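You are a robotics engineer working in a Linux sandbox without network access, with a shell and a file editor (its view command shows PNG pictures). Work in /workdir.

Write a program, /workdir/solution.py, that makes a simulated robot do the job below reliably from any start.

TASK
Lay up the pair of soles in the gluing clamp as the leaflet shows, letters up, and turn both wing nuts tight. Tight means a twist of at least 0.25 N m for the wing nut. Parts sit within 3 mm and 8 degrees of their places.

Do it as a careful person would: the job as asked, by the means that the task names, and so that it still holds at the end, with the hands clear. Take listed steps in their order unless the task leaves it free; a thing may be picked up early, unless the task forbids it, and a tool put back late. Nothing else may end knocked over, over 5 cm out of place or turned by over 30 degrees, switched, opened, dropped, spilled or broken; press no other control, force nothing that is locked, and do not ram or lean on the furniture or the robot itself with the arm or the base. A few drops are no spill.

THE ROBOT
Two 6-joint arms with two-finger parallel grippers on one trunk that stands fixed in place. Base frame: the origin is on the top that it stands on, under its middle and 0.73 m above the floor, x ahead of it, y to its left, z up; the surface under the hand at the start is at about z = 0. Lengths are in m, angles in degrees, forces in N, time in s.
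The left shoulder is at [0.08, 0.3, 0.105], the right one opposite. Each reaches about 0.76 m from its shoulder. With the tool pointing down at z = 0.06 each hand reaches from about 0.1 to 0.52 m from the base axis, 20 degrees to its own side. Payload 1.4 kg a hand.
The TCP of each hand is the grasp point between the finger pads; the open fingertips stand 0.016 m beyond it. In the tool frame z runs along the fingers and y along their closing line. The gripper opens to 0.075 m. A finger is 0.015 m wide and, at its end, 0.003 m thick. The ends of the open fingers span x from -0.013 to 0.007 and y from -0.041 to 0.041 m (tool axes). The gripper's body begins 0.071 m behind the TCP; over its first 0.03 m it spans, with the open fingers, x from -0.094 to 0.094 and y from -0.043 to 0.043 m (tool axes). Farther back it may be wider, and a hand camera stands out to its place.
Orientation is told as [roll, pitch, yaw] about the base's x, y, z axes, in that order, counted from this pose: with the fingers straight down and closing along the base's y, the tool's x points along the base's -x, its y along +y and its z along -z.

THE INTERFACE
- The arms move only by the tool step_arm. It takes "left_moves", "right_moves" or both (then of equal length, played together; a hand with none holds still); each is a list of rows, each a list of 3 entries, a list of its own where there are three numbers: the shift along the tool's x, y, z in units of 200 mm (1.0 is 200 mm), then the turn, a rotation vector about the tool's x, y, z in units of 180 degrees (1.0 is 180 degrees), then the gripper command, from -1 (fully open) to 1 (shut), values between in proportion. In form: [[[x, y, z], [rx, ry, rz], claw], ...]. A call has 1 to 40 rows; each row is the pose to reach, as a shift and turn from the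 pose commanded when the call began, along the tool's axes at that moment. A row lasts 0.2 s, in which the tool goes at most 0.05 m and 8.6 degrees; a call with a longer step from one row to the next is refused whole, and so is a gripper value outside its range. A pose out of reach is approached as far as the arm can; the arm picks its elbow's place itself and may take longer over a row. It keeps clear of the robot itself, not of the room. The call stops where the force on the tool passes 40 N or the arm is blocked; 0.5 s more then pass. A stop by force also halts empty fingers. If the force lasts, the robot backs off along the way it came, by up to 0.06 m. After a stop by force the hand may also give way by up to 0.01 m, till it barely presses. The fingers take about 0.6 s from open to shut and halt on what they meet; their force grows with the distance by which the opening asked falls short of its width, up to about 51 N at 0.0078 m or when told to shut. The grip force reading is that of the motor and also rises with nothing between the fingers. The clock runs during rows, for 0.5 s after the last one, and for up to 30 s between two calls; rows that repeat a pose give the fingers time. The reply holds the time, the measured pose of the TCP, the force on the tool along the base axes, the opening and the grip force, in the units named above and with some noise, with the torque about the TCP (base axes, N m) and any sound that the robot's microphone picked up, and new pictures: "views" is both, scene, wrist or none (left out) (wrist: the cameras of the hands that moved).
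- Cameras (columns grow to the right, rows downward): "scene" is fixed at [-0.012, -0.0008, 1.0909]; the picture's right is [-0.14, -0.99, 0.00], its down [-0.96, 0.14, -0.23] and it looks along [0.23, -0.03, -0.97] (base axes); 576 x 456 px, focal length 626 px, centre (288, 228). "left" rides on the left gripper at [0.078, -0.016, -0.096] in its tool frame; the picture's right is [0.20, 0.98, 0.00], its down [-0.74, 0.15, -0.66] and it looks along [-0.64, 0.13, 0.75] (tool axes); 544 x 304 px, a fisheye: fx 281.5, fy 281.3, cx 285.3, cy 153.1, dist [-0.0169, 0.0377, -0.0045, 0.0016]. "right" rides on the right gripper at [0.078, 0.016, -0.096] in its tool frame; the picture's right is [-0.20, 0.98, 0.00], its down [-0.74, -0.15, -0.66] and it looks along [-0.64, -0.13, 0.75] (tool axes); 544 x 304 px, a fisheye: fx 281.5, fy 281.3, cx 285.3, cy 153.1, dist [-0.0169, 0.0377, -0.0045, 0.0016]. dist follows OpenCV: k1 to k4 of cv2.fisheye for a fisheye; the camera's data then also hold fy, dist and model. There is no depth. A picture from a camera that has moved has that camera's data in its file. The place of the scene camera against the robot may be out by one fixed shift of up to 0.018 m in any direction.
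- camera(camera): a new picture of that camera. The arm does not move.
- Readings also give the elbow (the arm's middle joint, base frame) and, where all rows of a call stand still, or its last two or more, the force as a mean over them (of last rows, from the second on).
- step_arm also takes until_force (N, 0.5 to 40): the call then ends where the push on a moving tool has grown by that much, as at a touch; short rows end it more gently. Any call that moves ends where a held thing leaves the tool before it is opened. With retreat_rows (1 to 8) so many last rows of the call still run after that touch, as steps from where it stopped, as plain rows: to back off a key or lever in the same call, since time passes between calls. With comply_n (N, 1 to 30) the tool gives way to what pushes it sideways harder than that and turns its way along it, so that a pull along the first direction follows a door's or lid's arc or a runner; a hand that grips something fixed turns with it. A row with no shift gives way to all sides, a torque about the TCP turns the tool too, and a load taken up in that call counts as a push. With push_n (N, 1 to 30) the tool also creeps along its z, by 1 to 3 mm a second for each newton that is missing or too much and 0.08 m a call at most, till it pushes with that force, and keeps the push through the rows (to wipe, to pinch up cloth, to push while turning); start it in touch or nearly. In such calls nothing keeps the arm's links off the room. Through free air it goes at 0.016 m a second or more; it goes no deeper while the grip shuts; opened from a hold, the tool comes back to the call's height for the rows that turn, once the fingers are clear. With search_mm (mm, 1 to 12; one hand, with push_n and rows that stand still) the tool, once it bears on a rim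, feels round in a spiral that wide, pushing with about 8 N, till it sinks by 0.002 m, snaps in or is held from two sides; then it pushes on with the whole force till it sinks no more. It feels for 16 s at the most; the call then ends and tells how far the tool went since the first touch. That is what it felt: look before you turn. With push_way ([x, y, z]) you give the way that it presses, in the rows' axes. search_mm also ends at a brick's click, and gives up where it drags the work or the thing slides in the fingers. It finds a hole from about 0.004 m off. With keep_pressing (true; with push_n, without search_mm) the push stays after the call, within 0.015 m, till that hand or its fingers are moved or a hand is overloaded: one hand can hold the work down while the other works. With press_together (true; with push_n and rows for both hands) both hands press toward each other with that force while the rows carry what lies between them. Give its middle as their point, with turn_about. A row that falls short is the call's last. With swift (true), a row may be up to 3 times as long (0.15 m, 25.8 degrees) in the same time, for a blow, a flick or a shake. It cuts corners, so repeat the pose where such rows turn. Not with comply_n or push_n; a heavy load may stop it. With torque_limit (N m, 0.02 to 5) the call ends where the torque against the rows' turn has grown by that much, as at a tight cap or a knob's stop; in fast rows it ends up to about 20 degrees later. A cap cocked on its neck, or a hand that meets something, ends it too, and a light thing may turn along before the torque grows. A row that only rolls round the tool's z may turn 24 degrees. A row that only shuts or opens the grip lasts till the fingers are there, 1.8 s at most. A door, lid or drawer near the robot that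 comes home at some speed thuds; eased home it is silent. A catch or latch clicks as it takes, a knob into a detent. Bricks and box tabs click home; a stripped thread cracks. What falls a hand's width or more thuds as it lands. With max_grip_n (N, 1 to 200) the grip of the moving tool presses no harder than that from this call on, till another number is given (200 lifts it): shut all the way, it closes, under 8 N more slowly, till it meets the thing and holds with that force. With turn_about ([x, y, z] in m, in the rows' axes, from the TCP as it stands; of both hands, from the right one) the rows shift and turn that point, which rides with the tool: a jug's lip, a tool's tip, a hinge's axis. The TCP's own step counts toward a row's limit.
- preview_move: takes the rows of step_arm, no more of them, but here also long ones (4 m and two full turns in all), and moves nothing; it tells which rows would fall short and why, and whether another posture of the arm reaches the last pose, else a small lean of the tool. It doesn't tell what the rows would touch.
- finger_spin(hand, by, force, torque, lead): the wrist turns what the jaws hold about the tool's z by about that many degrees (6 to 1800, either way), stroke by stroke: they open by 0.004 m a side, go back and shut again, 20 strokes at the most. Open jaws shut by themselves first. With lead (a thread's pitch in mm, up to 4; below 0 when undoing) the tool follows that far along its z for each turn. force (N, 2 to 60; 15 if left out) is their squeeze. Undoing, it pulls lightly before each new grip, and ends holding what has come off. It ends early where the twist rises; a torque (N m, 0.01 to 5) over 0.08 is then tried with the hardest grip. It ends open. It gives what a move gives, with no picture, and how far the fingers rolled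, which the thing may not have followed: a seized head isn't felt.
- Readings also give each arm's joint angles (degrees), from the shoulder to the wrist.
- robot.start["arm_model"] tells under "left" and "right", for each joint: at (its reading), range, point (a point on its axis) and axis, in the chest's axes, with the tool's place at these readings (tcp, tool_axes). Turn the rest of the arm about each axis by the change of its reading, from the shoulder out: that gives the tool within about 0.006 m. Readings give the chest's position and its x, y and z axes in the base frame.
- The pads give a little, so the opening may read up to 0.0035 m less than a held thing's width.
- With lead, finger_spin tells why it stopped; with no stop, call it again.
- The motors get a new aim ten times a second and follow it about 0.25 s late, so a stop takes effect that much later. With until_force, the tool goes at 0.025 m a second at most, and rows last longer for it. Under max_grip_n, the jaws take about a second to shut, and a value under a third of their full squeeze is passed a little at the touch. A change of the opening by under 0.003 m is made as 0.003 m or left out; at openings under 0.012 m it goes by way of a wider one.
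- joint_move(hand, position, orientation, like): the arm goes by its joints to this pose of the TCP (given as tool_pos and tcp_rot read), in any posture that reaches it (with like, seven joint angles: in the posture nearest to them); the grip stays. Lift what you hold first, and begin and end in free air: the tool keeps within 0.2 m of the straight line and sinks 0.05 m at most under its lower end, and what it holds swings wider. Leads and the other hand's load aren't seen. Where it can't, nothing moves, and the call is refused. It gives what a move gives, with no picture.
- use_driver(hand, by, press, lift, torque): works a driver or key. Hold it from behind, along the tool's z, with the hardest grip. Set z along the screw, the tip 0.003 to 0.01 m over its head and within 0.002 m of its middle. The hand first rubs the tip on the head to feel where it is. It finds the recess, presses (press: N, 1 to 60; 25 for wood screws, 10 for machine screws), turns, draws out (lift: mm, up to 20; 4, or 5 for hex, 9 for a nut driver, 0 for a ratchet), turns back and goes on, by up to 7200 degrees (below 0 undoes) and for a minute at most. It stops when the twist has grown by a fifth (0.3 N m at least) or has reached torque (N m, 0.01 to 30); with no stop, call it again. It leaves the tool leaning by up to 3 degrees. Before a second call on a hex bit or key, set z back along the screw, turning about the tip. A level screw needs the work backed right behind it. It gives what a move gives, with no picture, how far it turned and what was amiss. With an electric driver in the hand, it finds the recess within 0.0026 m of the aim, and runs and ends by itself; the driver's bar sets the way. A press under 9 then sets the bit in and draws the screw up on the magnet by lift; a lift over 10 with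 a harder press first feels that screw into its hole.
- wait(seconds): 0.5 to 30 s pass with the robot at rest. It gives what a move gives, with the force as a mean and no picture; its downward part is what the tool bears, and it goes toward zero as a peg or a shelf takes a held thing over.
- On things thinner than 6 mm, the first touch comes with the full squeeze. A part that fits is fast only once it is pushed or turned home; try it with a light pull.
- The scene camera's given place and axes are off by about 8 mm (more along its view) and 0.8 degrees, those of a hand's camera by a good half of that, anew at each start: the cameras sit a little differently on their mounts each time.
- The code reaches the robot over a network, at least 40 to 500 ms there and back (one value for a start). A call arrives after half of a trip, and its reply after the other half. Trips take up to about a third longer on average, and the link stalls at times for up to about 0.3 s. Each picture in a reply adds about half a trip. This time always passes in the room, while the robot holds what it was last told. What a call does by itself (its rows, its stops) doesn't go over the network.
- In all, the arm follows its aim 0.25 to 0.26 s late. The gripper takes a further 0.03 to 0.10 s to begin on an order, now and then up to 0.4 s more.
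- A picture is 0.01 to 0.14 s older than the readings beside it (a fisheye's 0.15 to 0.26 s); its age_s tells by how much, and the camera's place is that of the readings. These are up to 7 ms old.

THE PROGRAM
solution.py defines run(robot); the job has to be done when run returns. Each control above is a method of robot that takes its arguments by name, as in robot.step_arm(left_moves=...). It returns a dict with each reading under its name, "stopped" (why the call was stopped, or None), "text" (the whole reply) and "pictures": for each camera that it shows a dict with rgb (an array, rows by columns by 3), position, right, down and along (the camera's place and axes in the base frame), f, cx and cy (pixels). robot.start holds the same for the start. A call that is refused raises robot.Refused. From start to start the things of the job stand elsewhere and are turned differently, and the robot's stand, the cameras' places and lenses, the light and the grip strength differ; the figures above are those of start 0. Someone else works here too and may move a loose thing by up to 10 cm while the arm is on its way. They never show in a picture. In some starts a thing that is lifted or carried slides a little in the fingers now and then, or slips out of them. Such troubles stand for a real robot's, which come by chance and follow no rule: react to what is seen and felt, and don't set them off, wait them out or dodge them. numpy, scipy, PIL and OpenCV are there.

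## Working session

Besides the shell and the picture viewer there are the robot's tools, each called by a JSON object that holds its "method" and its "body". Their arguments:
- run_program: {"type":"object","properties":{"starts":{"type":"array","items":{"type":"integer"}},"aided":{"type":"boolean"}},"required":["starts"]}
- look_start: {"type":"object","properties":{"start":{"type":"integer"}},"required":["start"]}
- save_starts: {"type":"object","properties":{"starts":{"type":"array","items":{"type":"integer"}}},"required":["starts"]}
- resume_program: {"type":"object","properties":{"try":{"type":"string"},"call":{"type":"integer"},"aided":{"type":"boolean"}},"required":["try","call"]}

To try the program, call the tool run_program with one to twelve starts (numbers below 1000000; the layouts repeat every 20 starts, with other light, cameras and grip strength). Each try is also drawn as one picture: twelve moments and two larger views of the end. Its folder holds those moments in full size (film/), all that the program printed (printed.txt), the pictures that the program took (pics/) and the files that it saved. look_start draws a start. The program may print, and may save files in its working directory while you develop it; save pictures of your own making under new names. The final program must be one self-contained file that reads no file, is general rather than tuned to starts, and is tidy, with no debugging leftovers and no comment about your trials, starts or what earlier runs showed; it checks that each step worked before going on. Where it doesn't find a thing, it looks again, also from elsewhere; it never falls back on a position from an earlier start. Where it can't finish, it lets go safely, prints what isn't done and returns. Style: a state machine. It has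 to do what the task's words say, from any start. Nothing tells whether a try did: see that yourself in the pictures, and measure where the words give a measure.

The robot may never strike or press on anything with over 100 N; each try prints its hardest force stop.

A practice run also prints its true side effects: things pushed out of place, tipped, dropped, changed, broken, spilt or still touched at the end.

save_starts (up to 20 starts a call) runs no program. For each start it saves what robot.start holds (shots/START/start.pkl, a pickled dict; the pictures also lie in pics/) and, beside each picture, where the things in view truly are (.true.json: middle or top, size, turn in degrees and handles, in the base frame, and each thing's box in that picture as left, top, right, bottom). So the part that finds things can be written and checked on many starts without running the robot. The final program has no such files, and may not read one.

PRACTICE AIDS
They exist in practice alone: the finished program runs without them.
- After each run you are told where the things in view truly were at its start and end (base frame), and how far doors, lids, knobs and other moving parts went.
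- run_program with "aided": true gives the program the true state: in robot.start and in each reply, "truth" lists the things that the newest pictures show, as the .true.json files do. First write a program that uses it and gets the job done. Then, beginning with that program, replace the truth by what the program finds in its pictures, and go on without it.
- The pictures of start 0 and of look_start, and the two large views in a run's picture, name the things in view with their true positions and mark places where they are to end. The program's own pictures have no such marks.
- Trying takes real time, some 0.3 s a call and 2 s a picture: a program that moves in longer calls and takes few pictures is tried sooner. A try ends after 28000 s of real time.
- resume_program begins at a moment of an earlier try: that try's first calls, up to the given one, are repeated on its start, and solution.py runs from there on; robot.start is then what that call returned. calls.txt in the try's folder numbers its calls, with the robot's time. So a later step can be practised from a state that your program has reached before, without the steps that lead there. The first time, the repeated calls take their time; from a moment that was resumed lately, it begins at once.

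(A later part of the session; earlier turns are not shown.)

{"method": "run_program", "body": {"starts": [612,613,614,615,616,617,618,619,620,621,622,628]}}

```text
start 612: the program ran to its end; ended at 1316 s after 697 calls; force stops 0; side effects: none; picture: runs/045_start612/film.png
truly, at the start (base frame, m): steel clamp bed middle [0.293, -0.166, 0.049], turned -90.0 degrees; black left outsole middle [0.291, 0.008, 0.021], turned -3.0 degrees; white left midsole middle [0.291, -0.342, 0.022], turned 2.0 degrees; pink left footbed middle [0.291, 0.106, 0.021], turned -2.0 degrees; left wooden pressure pad middle [0.473, 0.161, 0.019], turned -152.0 degrees; black right outsole middle [0.291, -0.535, 0.021], turned 3.0 degrees; white right midsole middle [0.291, 0.207, 0.022], turned -2.0 degrees; pink right footbed middle [0.291, -0.437, 0.021], turned 2.0 degrees; right wooden pressure pad middle [0.458, -0.481, 0.019], turned 44.0 degrees; red clamp bar middle [0.48, -0.061, 0.015], turned -90.0 degrees; white nylon washer middle [0.394, -0.362, 0.014], turned 139.0 degrees; red clamp bar middle [0.48, -0.271, 0.015], turned -90.0 degrees; white nylon washer middle [0.431, -0.201, 0.014], turned -90.0 degrees; wing nut middle [0.422, 0.034, 0.019], turned 70.0 degrees; wing nut middle [0.431, -0.286, 0.022], turned -90.0 degrees; teal work board middle [0.343, -0.166, 0.009], turned -90.0 degrees
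truly, at the end (base frame, m): steel clamp bed middle [0.293, -0.168, 0.049], turned -90.0 degrees; black left outsole middle [0.292, -0.116, 0.022], turned 0.0 degrees; white left midsole middle [0.292, -0.116, 0.03], turned 0.0 degrees; pink left footbed middle [0.293, -0.115, 0.039], turned -1.0 degrees; left wooden pressure pad middle [0.293, -0.116, 0.052], turned 0.0 degrees; black right outsole middle [0.292, -0.22, 0.021], turned -1.0 degrees; white right midsole middle [0.292, -0.219, 0.03], turned -1.0 degrees; pink right footbed middle [0.293, -0.219, 0.039], turned -1.0 degrees; right wooden pressure pad middle [0.293, -0.22, 0.052], turned 0.0 degrees; red clamp bar middle [0.25, -0.167, 0.062], turned -90.0 degrees; white nylon washer middle [0.25, -0.166, 0.071], turned -70.0 degrees; red clamp bar middle [0.334, -0.168, 0.062], turned 90.0 degrees; white nylon washer middle [0.334, -0.167, 0.071], turned -102.0 degrees; wing nut middle [0.251, -0.167, 0.087], turned -35.0 degrees; wing nut middle [0.335, -0.168, 0.087], turned 123.0 degrees; teal work board middle [0.343, -0.166, 0.009], turned -90.0 degrees
The nut did not go down into its place
The soles are laid up and both wing nuts are tight

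start 613: the program ran to its end; ended at 1502 s after 636 calls; force stops 0; side effects: none; picture: runs/045_start613/film.png
truly, at the start (base frame, m): steel clamp bed middle [0.293, -0.066, 0.049], turned -90.0 degrees; black left outsole middle [0.291, 0.108, 0.021], turned -3.0 degrees; white left midsole middle [0.291, -0.242, 0.022], turned 2.0 degrees; pink left footbed middle [0.291, 0.206, 0.021], turned -2.0 degrees; left wooden pressure pad middle [0.465, 0.301, 0.019], turned 52.0 degrees; black right outsole middle [0.291, -0.435, 0.021], turned 3.0 degrees; white right midsole middle [0.291, 0.307, 0.022], turned -2.0 degrees; pink right footbed middle [0.291, -0.337, 0.021], turned 2.0 degrees; right wooden pressure pad middle [0.477, -0.344, 0.019], turned 177.0 degrees; red clamp bar middle [0.48, 0.039, 0.015], turned -90.0 degrees; white nylon washer middle [0.406, -0.081, 0.014], turned -162.0 degrees; red clamp bar middle [0.48, -0.171, 0.015], turned -90.0 degrees; white nylon washer middle [0.419, -0.236, 0.014], turned 16.0 degrees; wing nut middle [0.431, 0.054, 0.022], turned -90.0 degrees; wing nut middle [0.431, -0.186, 0.022], turned -90.0 degrees; teal work board middle [0.343, -0.066, 0.009], turned -90.0 degrees
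truly, at the end (base frame, m): steel clamp bed middle [0.293, -0.067, 0.049], turned -90.0 degrees; black left outsole middle [0.293, -0.015, 0.022], turned 1.0 degrees; white left midsole middle [0.293, -0.014, 0.03], turned 0.0 degrees; pink left footbed middle [0.295, -0.016, 0.039], turned 0.0 degrees; left wooden pressure pad middle [0.295, -0.015, 0.052], turned -1.0 degrees; black right outsole middle [0.291, -0.118, 0.022], turned 0.0 degrees; white right midsole middle [0.292, -0.118, 0.03], turned 0.0 degrees; pink right footbed middle [0.292, -0.117, 0.039], turned 0.0 degrees; right wooden pressure pad middle [0.292, -0.118, 0.052], turned -1.0 degrees; red clamp bar middle [0.335, -0.067, 0.062], turned -91.0 degrees; white nylon washer middle [0.335, -0.066, 0.071], turned 143.0 degrees; red clamp bar middle [0.251, -0.066, 0.062], turned 89.0 degrees; white nylon washer middle [0.25, -0.065, 0.071], turned -153.0 degrees; wing nut middle [0.335, -0.067, 0.087], turned 105.0 degrees; wing nut middle [0.251, -0.066, 0.087], turned 16.0 degrees; teal work board middle [0.343, -0.066, 0.009], turned -90.0 degrees
The fingers did not close well on the right midsole
The soles are laid up and both wing nuts are tight

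start 614: the program ran to its end; ended at 1282 s after 657 calls; force stops 0; side effects: none; picture: runs/045_start614/film.png
truly, at the start (base frame, m): steel clamp bed middle [0.293, -0.016, 0.049], turned -90.0 degrees; black left outsole middle [0.291, 0.158, 0.021], turned -3.0 degrees; white left midsole middle [0.291, -0.192, 0.022], turned 2.0 degrees; pink left footbed middle [0.291, 0.256, 0.021], turned -2.0 degrees; left wooden pressure pad middle [0.452, 0.312, 0.019], turned 90.0 degrees; black right outsole middle [0.291, -0.385, 0.021], turned 3.0 degrees; white right midsole middle [0.291, 0.357, 0.022], turned -2.0 degrees; pink right footbed middle [0.291, -0.287, 0.021], turned 2.0 degrees; right wooden pressure pad middle [0.438, -0.318, 0.019], turned -86.0 degrees; red clamp bar middle [0.48, 0.089, 0.015], turned -90.0 degrees; white nylon washer middle [0.431, 0.019, 0.014], turned -90.0 degrees; red clamp bar middle [0.48, -0.121, 0.015], turned -90.0 degrees; white nylon washer middle [0.414, 0.089, 0.014], turned -111.0 degrees; wing nut middle [0.414, 0.192, 0.019], turned 95.0 degrees; wing nut middle [0.431, -0.136, 0.022], turned -90.0 degrees; teal work board middle [0.343, -0.016, 0.009], turned -90.0 degrees
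truly, at the end (base frame, m): steel clamp bed middle [0.293, -0.016, 0.049], turned -90.0 degrees; black left outsole middle [0.294, 0.035, 0.022], turned 1.0 degrees; white left midsole middle [0.293, 0.035, 0.03], turned -1.0 degrees; pink left footbed middle [0.294, 0.036, 0.039], turned 0.0 degrees; left wooden pressure pad middle [0.294, 0.036, 0.052], turned -1.0 degrees; black right outsole middle [0.292, -0.067, 0.022], turned -1.0 degrees; white right midsole middle [0.291, -0.067, 0.03], turned 0.0 degrees; pink right footbed middle [0.292, -0.066, 0.039], turned 0.0 degrees; right wooden pressure pad middle [0.292, -0.067, 0.052], turned 0.0 degrees; red clamp bar middle [0.251, -0.015, 0.062], turned 89.0 degrees; white nylon washer middle [0.335, -0.016, 0.071], turned -85.0 degrees; red clamp bar middle [0.335, -0.016, 0.062], turned -91.0 degrees; white nylon washer middle [0.25, -0.015, 0.071], turned 96.0 degrees; wing nut middle [0.251, -0.016, 0.087], turned -105.0 degrees; wing nut middle [0.335, -0.016, 0.087], turned -29.0 degrees
The nut did not go down into its place
The soles are laid up and both wing nuts are tight

start 615: the program ran to its end; ended at 1443 s after 730 calls; force stops 0; side effects: none; picture: runs/045_start615/film.png
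truly, at the start (base frame, m): steel clamp bed middle [0.214, -0.108, 0.049], turned 178.0 degrees; black left outsole middle [0.291, 0.058, 0.021], turned -3.0 degrees; white left midsole middle [0.291, -0.292, 0.022], turned 2.0 degrees; pink left footbed middle [0.291, 0.156, 0.021], turned -2.0 degrees; left wooden pressure pad middle [0.477, 0.211, 0.019], turned 140.0 degrees; black right outsole middle [0.291, -0.485, 0.021], turned 3.0 degrees; white right midsole middle [0.291, 0.257, 0.022], turned -2.0 degrees; pink right footbed middle [0.291, -0.387, 0.021], turned 2.0 degrees; right wooden pressure pad middle [0.489, -0.465, 0.019], turned 157.0 degrees; red clamp bar middle [0.48, -0.011, 0.015], turned -90.0 degrees; white nylon washer middle [0.431, -0.081, 0.014], turned -90.0 degrees; red clamp bar middle [0.48, -0.221, 0.015], turned -90.0 degrees; white nylon washer middle [0.431, -0.151, 0.014], turned -90.0 degrees; wing nut middle [0.41, 0.044, 0.019], turned -173.0 degrees; wing nut middle [0.406, -0.305, 0.019], turned -45.0 degrees; teal work board middle [0.343, -0.116, 0.009], turned -90.0 degrees
truly, at the end (base frame, m): steel clamp bed middle [0.215, -0.109, 0.049], turned 178.0 degrees; black left outsole middle [0.266, -0.11, 0.022], turned -92.0 degrees; white left midsole middle [0.265, -0.111, 0.031], turned -92.0 degrees; pink left footbed middle [0.265, -0.11, 0.039], turned -93.0 degrees; left wooden pressure pad middle [0.266, -0.11, 0.052], turned -92.0 degrees; black right outsole middle [0.163, -0.106, 0.022], turned -92.0 degrees; white right midsole middle [0.164, -0.106, 0.031], turned -91.0 degrees; pink right footbed middle [0.164, -0.106, 0.039], turned -92.0 degrees; right wooden pressure pad middle [0.162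, -0.107, 0.052], turned -92.0 degrees; red clamp bar middle [0.217, -0.067, 0.062], turned -1.0 degrees; white nylon washer middle [0.216, -0.067, 0.071], turned -54.0 degrees; red clamp bar middle [0.213, -0.15, 0.062], turned -2.0 degrees; white nylon washer middle [0.214, -0.151, 0.071], turned 134.0 degrees; wing nut middle [0.216, -0.067, 0.087], turned -28.0 degrees; wing nut middle [0.213, -0.151, 0.087], turned -67.0 degrees; teal work board middle [0.343, -0.116, 0.009], turned -90.0 degrees
The soles are laid up and both wing nuts are tight

start 616: the program ran to its end; ended at 1382 s after 674 calls; force stops 1, the hardest at 40 N; side effects: none; picture: runs/045_start616/film.png
truly, at the start (base frame, m): steel clamp bed middle [0.293, -0.116, 0.049], turned -90.0 degrees; black left outsole middle [0.291, 0.058, 0.021], turned -3.0 degrees; white left midsole middle [0.291, -0.292, 0.022], turned 2.0 degrees; pink left footbed middle [0.291, 0.156, 0.021], turned -2.0 degrees; left wooden pressure pad middle [0.452, 0.212, 0.019], turned 90.0 degrees; black right outsole middle [0.291, -0.485, 0.021], turned 3.0 degrees; white right midsole middle [0.291, 0.257, 0.022], turned -2.0 degrees; pink right footbed middle [0.291, -0.387, 0.021], turned 2.0 degrees; right wooden pressure pad middle [0.452, -0.444, 0.019], turned -90.0 degrees; red clamp bar middle [0.48, -0.011, 0.015], turned -90.0 degrees; white nylon washer middle [0.405, -0.174, 0.014], turned -90.0 degrees; red clamp bar middle [0.48, -0.221, 0.015], turned -90.0 degrees; white nylon washer middle [0.402, 0.092, 0.014], turned -40.0 degrees; wing nut middle [0.414, -0.053, 0.019], turned 47.0 degrees; wing nut middle [0.428, -0.233, 0.019], turned 89.0 degrees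; teal work board middle [0.343, -0.116, 0.009], turned -90.0 degrees
truly, at the end (base frame, m): steel clamp bed middle [0.291, -0.116, 0.049], turned -90.0 degrees; black left outsole middle [0.29, -0.064, 0.022], turned 0.0 degrees; white left midsole middle [0.29, -0.064, 0.03], turned 0.0 degrees; pink left footbed middle [0.29, -0.064, 0.039], turned 0.0 degrees; left wooden pressure pad middle [0.291, -0.065, 0.052], turned 0.0 degrees; black right outsole middle [0.29, -0.168, 0.022], turned -1.0 degrees; white right midsole middle [0.29, -0.167, 0.03], turned 0.0 degrees; pink right footbed middle [0.29, -0.167, 0.039], turned -1.0 degrees; right wooden pressure pad middle [0.292, -0.168, 0.052], turned 1.0 degrees; red clamp bar middle [0.25, -0.116, 0.062], turned -89.0 degrees; white nylon washer middle [0.332, -0.116, 0.071], turned 56.0 degrees; red clamp bar middle [0.332, -0.116, 0.062], turned 90.0 degrees; white nylon washer middle [0.25, -0.116, 0.071], turned 88.0 degrees; wing nut middle [0.333, -0.116, 0.087], turned -94.0 degrees; wing nut middle [0.249, -0.116, 0.087], turned -165.0 degrees; teal work board middle [0.341, -0.115, 0.009], turned -90.0 degrees
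The bar slipped out of the fingers
The nut slipped out of the fingers
No way found to carry the nut
The soles are laid up and both wing nuts are tight

start 617: the program ran to its end; ended at 1483 s after 636 calls; force stops 0; side effects: none; picture: runs/045_start617/film.png
truly, at the start (base frame, m): steel clamp bed middle [0.243, -0.066, 0.049], turned -90.0 degrees; black left outsole middle [0.241, 0.108, 0.021], turned -3.0 degrees; white left midsole middle [0.241, -0.242, 0.022], turned 2.0 degrees; pink left footbed middle [0.241, 0.206, 0.021], turned -2.0 degrees; left wooden pressure pad middle [0.42, 0.298, 0.019], turned 88.0 degrees; black right outsole middle [0.241, -0.435, 0.021], turned 3.0 degrees; white right midsole middle [0.241, 0.307, 0.022], turned -2.0 degrees; pink right footbed middle [0.241, -0.337, 0.021], turned 2.0 degrees; right wooden pressure pad middle [0.402, -0.394, 0.019], turned -90.0 degrees; red clamp bar middle [0.43, 0.039, 0.015], turned -90.0 degrees; white nylon washer middle [0.374, -0.044, 0.014], turned 11.0 degrees; red clamp bar middle [0.43, -0.171, 0.015], turned -90.0 degrees; white nylon washer middle [0.375, -0.103, 0.014], turned 51.0 degrees; wing nut middle [0.381, 0.054, 0.022], turned -90.0 degrees; wing nut middle [0.381, -0.186, 0.022], turned -90.0 degrees; clamp leaflet middle [0.56, -0.08, 0.133], turned -90.0 degrees
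truly, at the end (base frame, m): steel clamp bed middle [0.243, -0.066, 0.049], turned -90.0 degrees; black left outsole middle [0.243, -0.014, 0.022], turned 0.0 degrees; white left midsole middle [0.243, -0.014, 0.031], turned 0.0 degrees; pink left footbed middle [0.244, -0.015, 0.04], turned 1.0 degrees; left wooden pressure pad middle [0.244, -0.015, 0.052], turned 0.0 degrees; black right outsole middle [0.242, -0.117, 0.022], turned 0.0 degrees; white right midsole middle [0.242, -0.117, 0.031], turned 0.0 degrees; pink right footbed middle [0.243, -0.117, 0.039], turned -1.0 degrees; right wooden pressure pad middle [0.243, -0.117, 0.052], turned 0.0 degrees; red clamp bar middle [0.285, -0.067, 0.062], turned -90.0 degrees; white nylon washer middle [0.285, -0.068, 0.071], turned -3.0 degrees; red clamp bar middle [0.201, -0.065, 0.062], turned -91.0 degrees; white nylon washer middle [0.201, -0.065, 0.071], turned 87.0 degrees; wing nut middle [0.201, -0.066, 0.087], turned -131.0 degrees; wing nut middle [0.285, -0.067, 0.087], turned -51.0 degrees; teal work board middle [0.293, -0.066, 0.009], turned -90.0 degrees
The nut did not go down into its place
The nut did not go down into its place
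The soles are laid up and both wing nuts are tight

start 618: the program ran to its end; ended at 1258 s after 649 calls; force stops 0; side effects: none; picture: runs/045_start618/film.png
truly, at the start (base frame, m): steel clamp bed middle [0.293, -0.116, 0.049], turned -90.0 degrees; black left outsole middle [0.291, 0.058, 0.021], turned -3.0 degrees; white left midsole middle [0.291, -0.292, 0.022], turned 2.0 degrees; pink left footbed middle [0.291, 0.156, 0.021], turned -2.0 degrees; left wooden pressure pad middle [0.452, 0.212, 0.019], turned 90.0 degrees; black right outsole middle [0.291, -0.485, 0.021], turned 3.0 degrees; white right midsole middle [0.291, 0.257, 0.022], turned -2.0 degrees; pink right footbed middle [0.291, -0.387, 0.021], turned 2.0 degrees; right wooden pressure pad middle [0.452, -0.49, 0.019], turned -69.0 degrees; red clamp bar middle [0.48, -0.011, 0.015], turned -90.0 degrees; white nylon washer middle [0.406, -0.305, 0.014], turned -43.0 degrees; red clamp bar middle [0.48, -0.221, 0.015], turned -90.0 degrees; white nylon washer middle [0.431, -0.151, 0.014], turned -90.0 degrees; wing nut middle [0.406, -0.057, 0.018], turned 161.0 degrees; wing nut middle [0.424, -0.241, 0.019], turned -104.0 degrees; teal work board middle [0.343, -0.116, 0.009], turned -90.0 degrees
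truly, at the end (base frame, m): steel clamp bed middle [0.293, -0.117, 0.049], turned -90.0 degrees; black left outsole middle [0.294, -0.066, 0.022], turned 1.0 degrees; white left midsole middle [0.292, -0.064, 0.03], turned 1.0 degrees; pink left footbed middle [0.295, -0.066, 0.039], turned 0.0 degrees; left wooden pressure pad middle [0.294, -0.065, 0.052], turned 0.0 degrees; black right outsole middle [0.291, -0.169, 0.022], turned -1.0 degrees; white right midsole middle [0.291, -0.168, 0.03], turned 0.0 degrees; pink right footbed middle [0.292, -0.168, 0.039], turned 0.0 degrees; right wooden pressure pad middle [0.292, -0.167, 0.052], turned 0.0 degrees; red clamp bar middle [0.335, -0.116, 0.062], turned -90.0 degrees; white nylon washer middle [0.251, -0.116, 0.071], turned 141.0 degrees; red clamp bar middle [0.251, -0.116, 0.062], turned 89.0 degrees; white nylon washer middle [0.335, -0.116, 0.071], turned 68.0 degrees; wing nut middle [0.335, -0.117, 0.087], turned 97.0 degrees; wing nut middle [0.251, -0.116, 0.087], turned -174.0 degrees; teal work board middle [0.343, -0.116, 0.009], turned -90.0 degrees
The left footbed did not go down into its place
The soles are laid up and both wing nuts are tight

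start 619: the program ran to its end; ended at 1880 s after 870 calls; force stops 0; side effects: none; picture: runs/045_start619/film.png
truly, at the start (base frame, m): steel clamp bed middle [0.209, -0.102, 0.049], turned -96.0 degrees; black left outsole middle [0.291, 0.058, 0.021], turned -3.0 degrees; white left midsole middle [0.291, -0.292, 0.022], turned 2.0 degrees; pink left footbed middle [0.291, 0.156, 0.021], turned -2.0 degrees; left wooden pressure pad middle [0.469, 0.259, 0.019], turned 153.0 degrees; black right outsole middle [0.291, -0.485, 0.021], turned 3.0 degrees; white right midsole middle [0.291, 0.257, 0.022], turned -2.0 degrees; pink right footbed middle [0.291, -0.387, 0.021], turned 2.0 degrees; right wooden pressure pad middle [0.452, -0.444, 0.019], turned -90.0 degrees; red clamp bar middle [0.48, -0.011, 0.015], turned -90.0 degrees; white nylon washer middle [0.403, -0.097, 0.014], turned 31.0 degrees; red clamp bar middle [0.48, -0.221, 0.015], turned -90.0 degrees; white nylon washer middle [0.431, -0.151, 0.014], turned -90.0 degrees; wing nut middle [0.424, 0.064, 0.019], turned -50.0 degrees; wing nut middle [0.417, -0.202, 0.019], turned 76.0 degrees; teal work board middle [0.343, -0.116, 0.009], turned -90.0 degrees
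truly, at the end (base frame, m): steel clamp bed middle [0.209, -0.103, 0.049], turned -96.0 degrees; black left outsole middle [0.214, -0.051, 0.022], turned -5.0 degrees; white left midsole middle [0.214, -0.052, 0.031], turned -6.0 degrees; pink left footbed middle [0.215, -0.051, 0.04], turned -5.0 degrees; left wooden pressure pad middle [0.215, -0.051, 0.052], turned -6.0 degrees; black right outsole middle [0.203, -0.154, 0.022], turned -7.0 degrees; white right midsole middle [0.203, -0.153, 0.031], turned -5.0 degrees; pink right footbed middle [0.203, -0.154, 0.039], turned -6.0 degrees; right wooden pressure pad middle [0.204, -0.154, 0.052], turned -5.0 degrees; red clamp bar middle [0.252, -0.107, 0.062], turned -95.0 degrees; white nylon washer middle [0.252, -0.108, 0.071], turned -142.0 degrees; red clamp bar middle [0.168, -0.098, 0.062], turned -96.0 degrees; white nylon washer middle [0.168, -0.098, 0.071], turned -119.0 degrees; wing nut middle [0.251, -0.108, 0.087], turned -41.0 degrees; wing nut middle [0.167, -0.099, 0.087], turned 171.0 degrees; teal work board middle [0.343, -0.116, 0.009], turned -90.0 degrees
No way found to carry the nut
No way found to carry the nut
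No way found to carry the nut
No way found to carry the nut
No way found to carry the nut
No way found to carry the nut
No way found to carry the nut
The soles are laid up and both wing nuts are tight

start 620: the program ran to its end; ended at 1379 s after 631 calls; force stops 0; side effects: none; picture: runs/045_start620/film.png
truly, at the start (base frame, m): steel clamp bed middle [0.188, -0.064, 0.049], turned -84.0 degrees; black left outsole middle [0.241, 0.108, 0.021], turned -3.0 degrees; white left midsole middle [0.241, -0.242, 0.022], turned 2.0 degrees; pink left footbed middle [0.241, 0.206, 0.021], turned -2.0 degrees; left wooden pressure pad middle [0.421, 0.248, 0.019], turned -84.0 degrees; black right outsole middle [0.241, -0.435, 0.021], turned 3.0 degrees; white right midsole middle [0.241, 0.307, 0.022], turned -2.0 degrees; pink right footbed middle [0.241, -0.337, 0.021], turned 2.0 degrees; right wooden pressure pad middle [0.43, -0.373, 0.019], turned -26.0 degrees; red clamp bar middle [0.43, 0.039, 0.015], turned -90.0 degrees; white nylon washer middle [0.381, 0.0, 0.014], turned -99.0 degrees; red clamp bar middle [0.43, -0.171, 0.015], turned -90.0 degrees; white nylon washer middle [0.378, -0.055, 0.014], turned -81.0 degrees; wing nut middle [0.357, 0.109, 0.019], turned -176.0 degrees; wing nut middle [0.371, -0.229, 0.019], turned 96.0 degrees; clamp leaflet middle [0.56, -0.08, 0.133], turned -90.0 degrees
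truly, at the end (base frame, m): steel clamp bed middle [0.188, -0.064, 0.049], turned -84.0 degrees; black left outsole middle [0.182, -0.013, 0.022], turned 7.0 degrees; white left midsole middle [0.183, -0.012, 0.031], turned 6.0 degrees; pink left footbed middle [0.183, -0.014, 0.04], turned 7.0 degrees; left wooden pressure pad middle [0.182, -0.013, 0.052], turned 7.0 degrees; black right outsole middle [0.193, -0.115, 0.022], turned 6.0 degrees; white right midsole middle [0.192, -0.115, 0.031], turned 6.0 degrees; pink right footbed middle [0.194, -0.115, 0.039], turned 6.0 degrees; right wooden pressure pad middle [0.195, -0.116, 0.052], turned 7.0 degrees; red clamp bar middle [0.23, -0.06, 0.062], turned -83.0 degrees; white nylon washer middle [0.147, -0.069, 0.071], turned 71.0 degrees; red clamp bar middle [0.147, -0.069, 0.062], turned -83.0 degrees; white nylon washer middle [0.231, -0.059, 0.071], turned -106.0 degrees; wing nut middle [0.23, -0.06, 0.087], turned -54.0 degrees; wing nut middle [0.146, -0.069, 0.087], turned 174.0 degrees; teal work board middle [0.293, -0.066, 0.009], turned -90.0 degrees
The right pad slipped out of the fingers
The soles are laid up and both wing nuts are tight

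start 621: the program ran to its end; ended at 1474 s after 648 calls; force stops 0; side effects: none; picture: runs/045_start621/film.png
truly, at the start (base frame, m): steel clamp bed middle [0.293, -0.116, 0.049], turned -90.0 degrees; black left outsole middle [0.291, 0.058, 0.021], turned -3.0 degrees; white left midsole middle [0.291, -0.292, 0.022], turned 2.0 degrees; pink left footbed middle [0.291, 0.156, 0.021], turned -2.0 degrees; left wooden pressure pad middle [0.454, 0.274, 0.019], turned -63.0 degrees; black right outsole middle [0.291, -0.485, 0.021], turned 3.0 degrees; white right midsole middle [0.291, 0.257, 0.022], turned -2.0 degrees; pink right footbed middle [0.291, -0.387, 0.021], turned 2.0 degrees; right wooden pressure pad middle [0.475, -0.436, 0.019], turned 7.0 degrees; red clamp bar middle [0.48, -0.011, 0.015], turned -90.0 degrees; white nylon washer middle [0.431, -0.081, 0.014], turned -90.0 degrees; red clamp bar middle [0.48, -0.221, 0.015], turned -90.0 degrees; white nylon washer middle [0.392, 0.082, 0.014], turned 155.0 degrees; wing nut middle [0.431, 0.004, 0.022], turned -90.0 degrees; wing nut middle [0.404, -0.12, 0.018], turned 179.0 degrees; teal work board middle [0.343, -0.116, 0.009], turned -90.0 degrees
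truly, at the end (base frame, m): steel clamp bed middle [0.293, -0.117, 0.049], turned -90.0 degrees; black left outsole middle [0.292, -0.065, 0.022], turned 0.0 degrees; white left midsole middle [0.292, -0.066, 0.031], turned -1.0 degrees; pink left footbed middle [0.294, -0.066, 0.039], turned 0.0 degrees; left wooden pressure pad middle [0.294, -0.065, 0.052], turned 0.0 degrees; black right outsole middle [0.291, -0.169, 0.022], turned -1.0 degrees; white right midsole middle [0.292, -0.169, 0.03], turned -1.0 degrees; pink right footbed middle [0.292, -0.168, 0.039], turned -1.0 degrees; right wooden pressure pad middle [0.294, -0.168, 0.052], turned 0.0 degrees; red clamp bar middle [0.335, -0.117, 0.062], turned -90.0 degrees; white nylon washer middle [0.335, -0.118, 0.071], turned 151.0 degrees; red clamp bar middle [0.251, -0.117, 0.062], turned 90.0 degrees; white nylon washer middle [0.25, -0.116, 0.071], turned 143.0 degrees; wing nut middle [0.251, -0.117, 0.087], turned 6.0 degrees; wing nut middle [0.335, -0.117, 0.087], turned 128.0 degrees; teal work board middle [0.343, -0.116, 0.009], turned -90.0 degrees
The soles are laid up and both wing nuts are tight

start 622: the program ran to its end; ended at 1311 s after 636 calls; force stops 0; side effects: none; picture: runs/045_start622/film.png
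truly, at the start (base frame, m): steel clamp bed middle [0.293, -0.116, 0.049], turned -90.0 degrees; black left outsole middle [0.291, 0.058, 0.021], turned -3.0 degrees; white left midsole middle [0.291, -0.292, 0.022], turned 2.0 degrees; pink left footbed middle [0.291, 0.156, 0.021], turned -2.0 degrees; left wooden pressure pad middle [0.452, 0.212, 0.019], turned 90.0 degrees; black right outsole middle [0.291, -0.485, 0.021], turned 3.0 degrees; white right midsole middle [0.291, 0.257, 0.022], turned -2.0 degrees; pink right footbed middle [0.291, -0.387, 0.021], turned 2.0 degrees; right wooden pressure pad middle [0.479, -0.507, 0.019], turned 161.0 degrees; red clamp bar middle [0.48, -0.011, 0.015], turned -90.0 degrees; white nylon washer middle [0.431, -0.081, 0.014], turned -90.0 degrees; red clamp bar middle [0.48, -0.221, 0.015], turned -90.0 degrees; white nylon washer middle [0.431, -0.151, 0.014], turned -90.0 degrees; wing nut middle [0.41, 0.069, 0.019], turned 78.0 degrees; wing nut middle [0.431, -0.236, 0.022], turned -90.0 degrees; teal work board middle [0.343, -0.116, 0.009], turned -90.0 degrees
truly, at the end (base frame, m): steel clamp bed middle [0.293, -0.117, 0.049], turned -90.0 degrees; black left outsole middle [0.292, -0.065, 0.022], turned 0.0 degrees; white left midsole middle [0.292, -0.065, 0.03], turned 0.0 degrees; pink left footbed middle [0.294, -0.066, 0.039], turned 0.0 degrees; left wooden pressure pad middle [0.293, -0.065, 0.052], turned 0.0 degrees; black right outsole middle [0.291, -0.168, 0.022], turned -1.0 degrees; white right midsole middle [0.292, -0.168, 0.03], turned -1.0 degrees; pink right footbed middle [0.292, -0.167, 0.039], turned 0.0 degrees; right wooden pressure pad middle [0.293, -0.169, 0.052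], turned 0.0 degrees; red clamp bar middle [0.25, -0.116, 0.062], turned -90.0 degrees; white nylon washer middle [0.334, -0.117, 0.071], turned 83.0 degrees; red clamp bar middle [0.334, -0.117, 0.062], turned 90.0 degrees; white nylon washer middle [0.25, -0.117, 0.071], turned 23.0 degrees; wing nut middle [0.251, -0.117, 0.087], turned 4.0 degrees; wing nut middle [0.335, -0.117, 0.087], turned -69.0 degrees; teal work board middle [0.343, -0.116, 0.009], turned -90.0 degrees
The soles are laid up and both wing nuts are tight

start 628: the program ran to its end; ended at 1458 s after 648 calls; force stops 0; side effects: none; picture: runs/045_start628/film.png
truly, at the start (base frame, m): steel clamp bed middle [0.293, -0.116, 0.049], turned -90.0 degrees; black left outsole middle [0.291, 0.058, 0.021], turned -3.0 degrees; white left midsole middle [0.291, -0.292, 0.022], turned 2.0 degrees; pink left footbed middle [0.291, 0.156, 0.021], turned -2.0 degrees; left wooden pressure pad middle [0.452, 0.212, 0.019], turned 90.0 degrees; black right outsole middle [0.291, -0.485, 0.021], turned 3.0 degrees; white right midsole middle [0.291, 0.257, 0.022], turned -2.0 degrees; pink right footbed middle [0.291, -0.387, 0.021], turned 2.0 degrees; right wooden pressure pad middle [0.455, -0.466, 0.019], turned -101.0 degrees; red clamp bar middle [0.48, -0.011, 0.015], turned -90.0 degrees; white nylon washer middle [0.417, -0.049, 0.014], turned 40.0 degrees; red clamp bar middle [0.48, -0.221, 0.015], turned -90.0 degrees; white nylon washer middle [0.409, -0.115, 0.014], turned 83.0 degrees; wing nut middle [0.431, 0.004, 0.022], turned -90.0 degrees; wing nut middle [0.421, -0.281, 0.019], turned -50.0 degrees; teal work board middle [0.343, -0.116, 0.009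], turned -90.0 degrees
truly, at the end (base frame, m): steel clamp bed middle [0.293, -0.116, 0.049], turned -90.0 degrees; black left outsole middle [0.292, -0.064, 0.022], turned 1.0 degrees; white left midsole middle [0.293, -0.065, 0.03], turned 0.0 degrees; pink left footbed middle [0.294, -0.065, 0.039], turned 0.0 degrees; left wooden pressure pad middle [0.295, -0.065, 0.052], turned 0.0 degrees; black right outsole middle [0.292, -0.168, 0.022], turned -1.0 degrees; white right midsole middle [0.292, -0.168, 0.03], turned 0.0 degrees; pink right footbed middle [0.291, -0.167, 0.039], turned 0.0 degrees; right wooden pressure pad middle [0.292, -0.167, 0.052], turned 0.0 degrees; red clamp bar middle [0.336, -0.117, 0.062], turned -92.0 degrees; white nylon washer middle [0.251, -0.116, 0.071], turned 29.0 degrees; red clamp bar middle [0.251, -0.116, 0.062], turned 88.0 degrees; white nylon washer middle [0.335, -0.117, 0.071], turned 35.0 degrees; wing nut middle [0.335, -0.117, 0.087], turned -73.0 degrees; wing nut middle [0.251, -0.116, 0.087], turned 15.0 degrees; teal work board middle [0.343, -0.116, 0.009], turned -90.0 degrees
The soles are laid up and both wing nuts are tight
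```

```bash
cd /workdir; ls runs/045_start616 | head -20; ls runs/045_start616/pics | wc -l; head -5 runs/045_start616/calls.txt | cut -c1-300; for r in 045_start616 040_start604 040_start611; do grep -n -i -E "force|stop" runs/$r/calls.txt | grep -v torque | cut -c1-260 | head -5; done
```

```text
calls.txt
film
film.png
pics
printed.txt
solution.py
298
1 1.7 s step_arm
2 1.8 s camera
3 5.0 s step_arm
4 5.2 s camera
5 8.0 s step_arm
```

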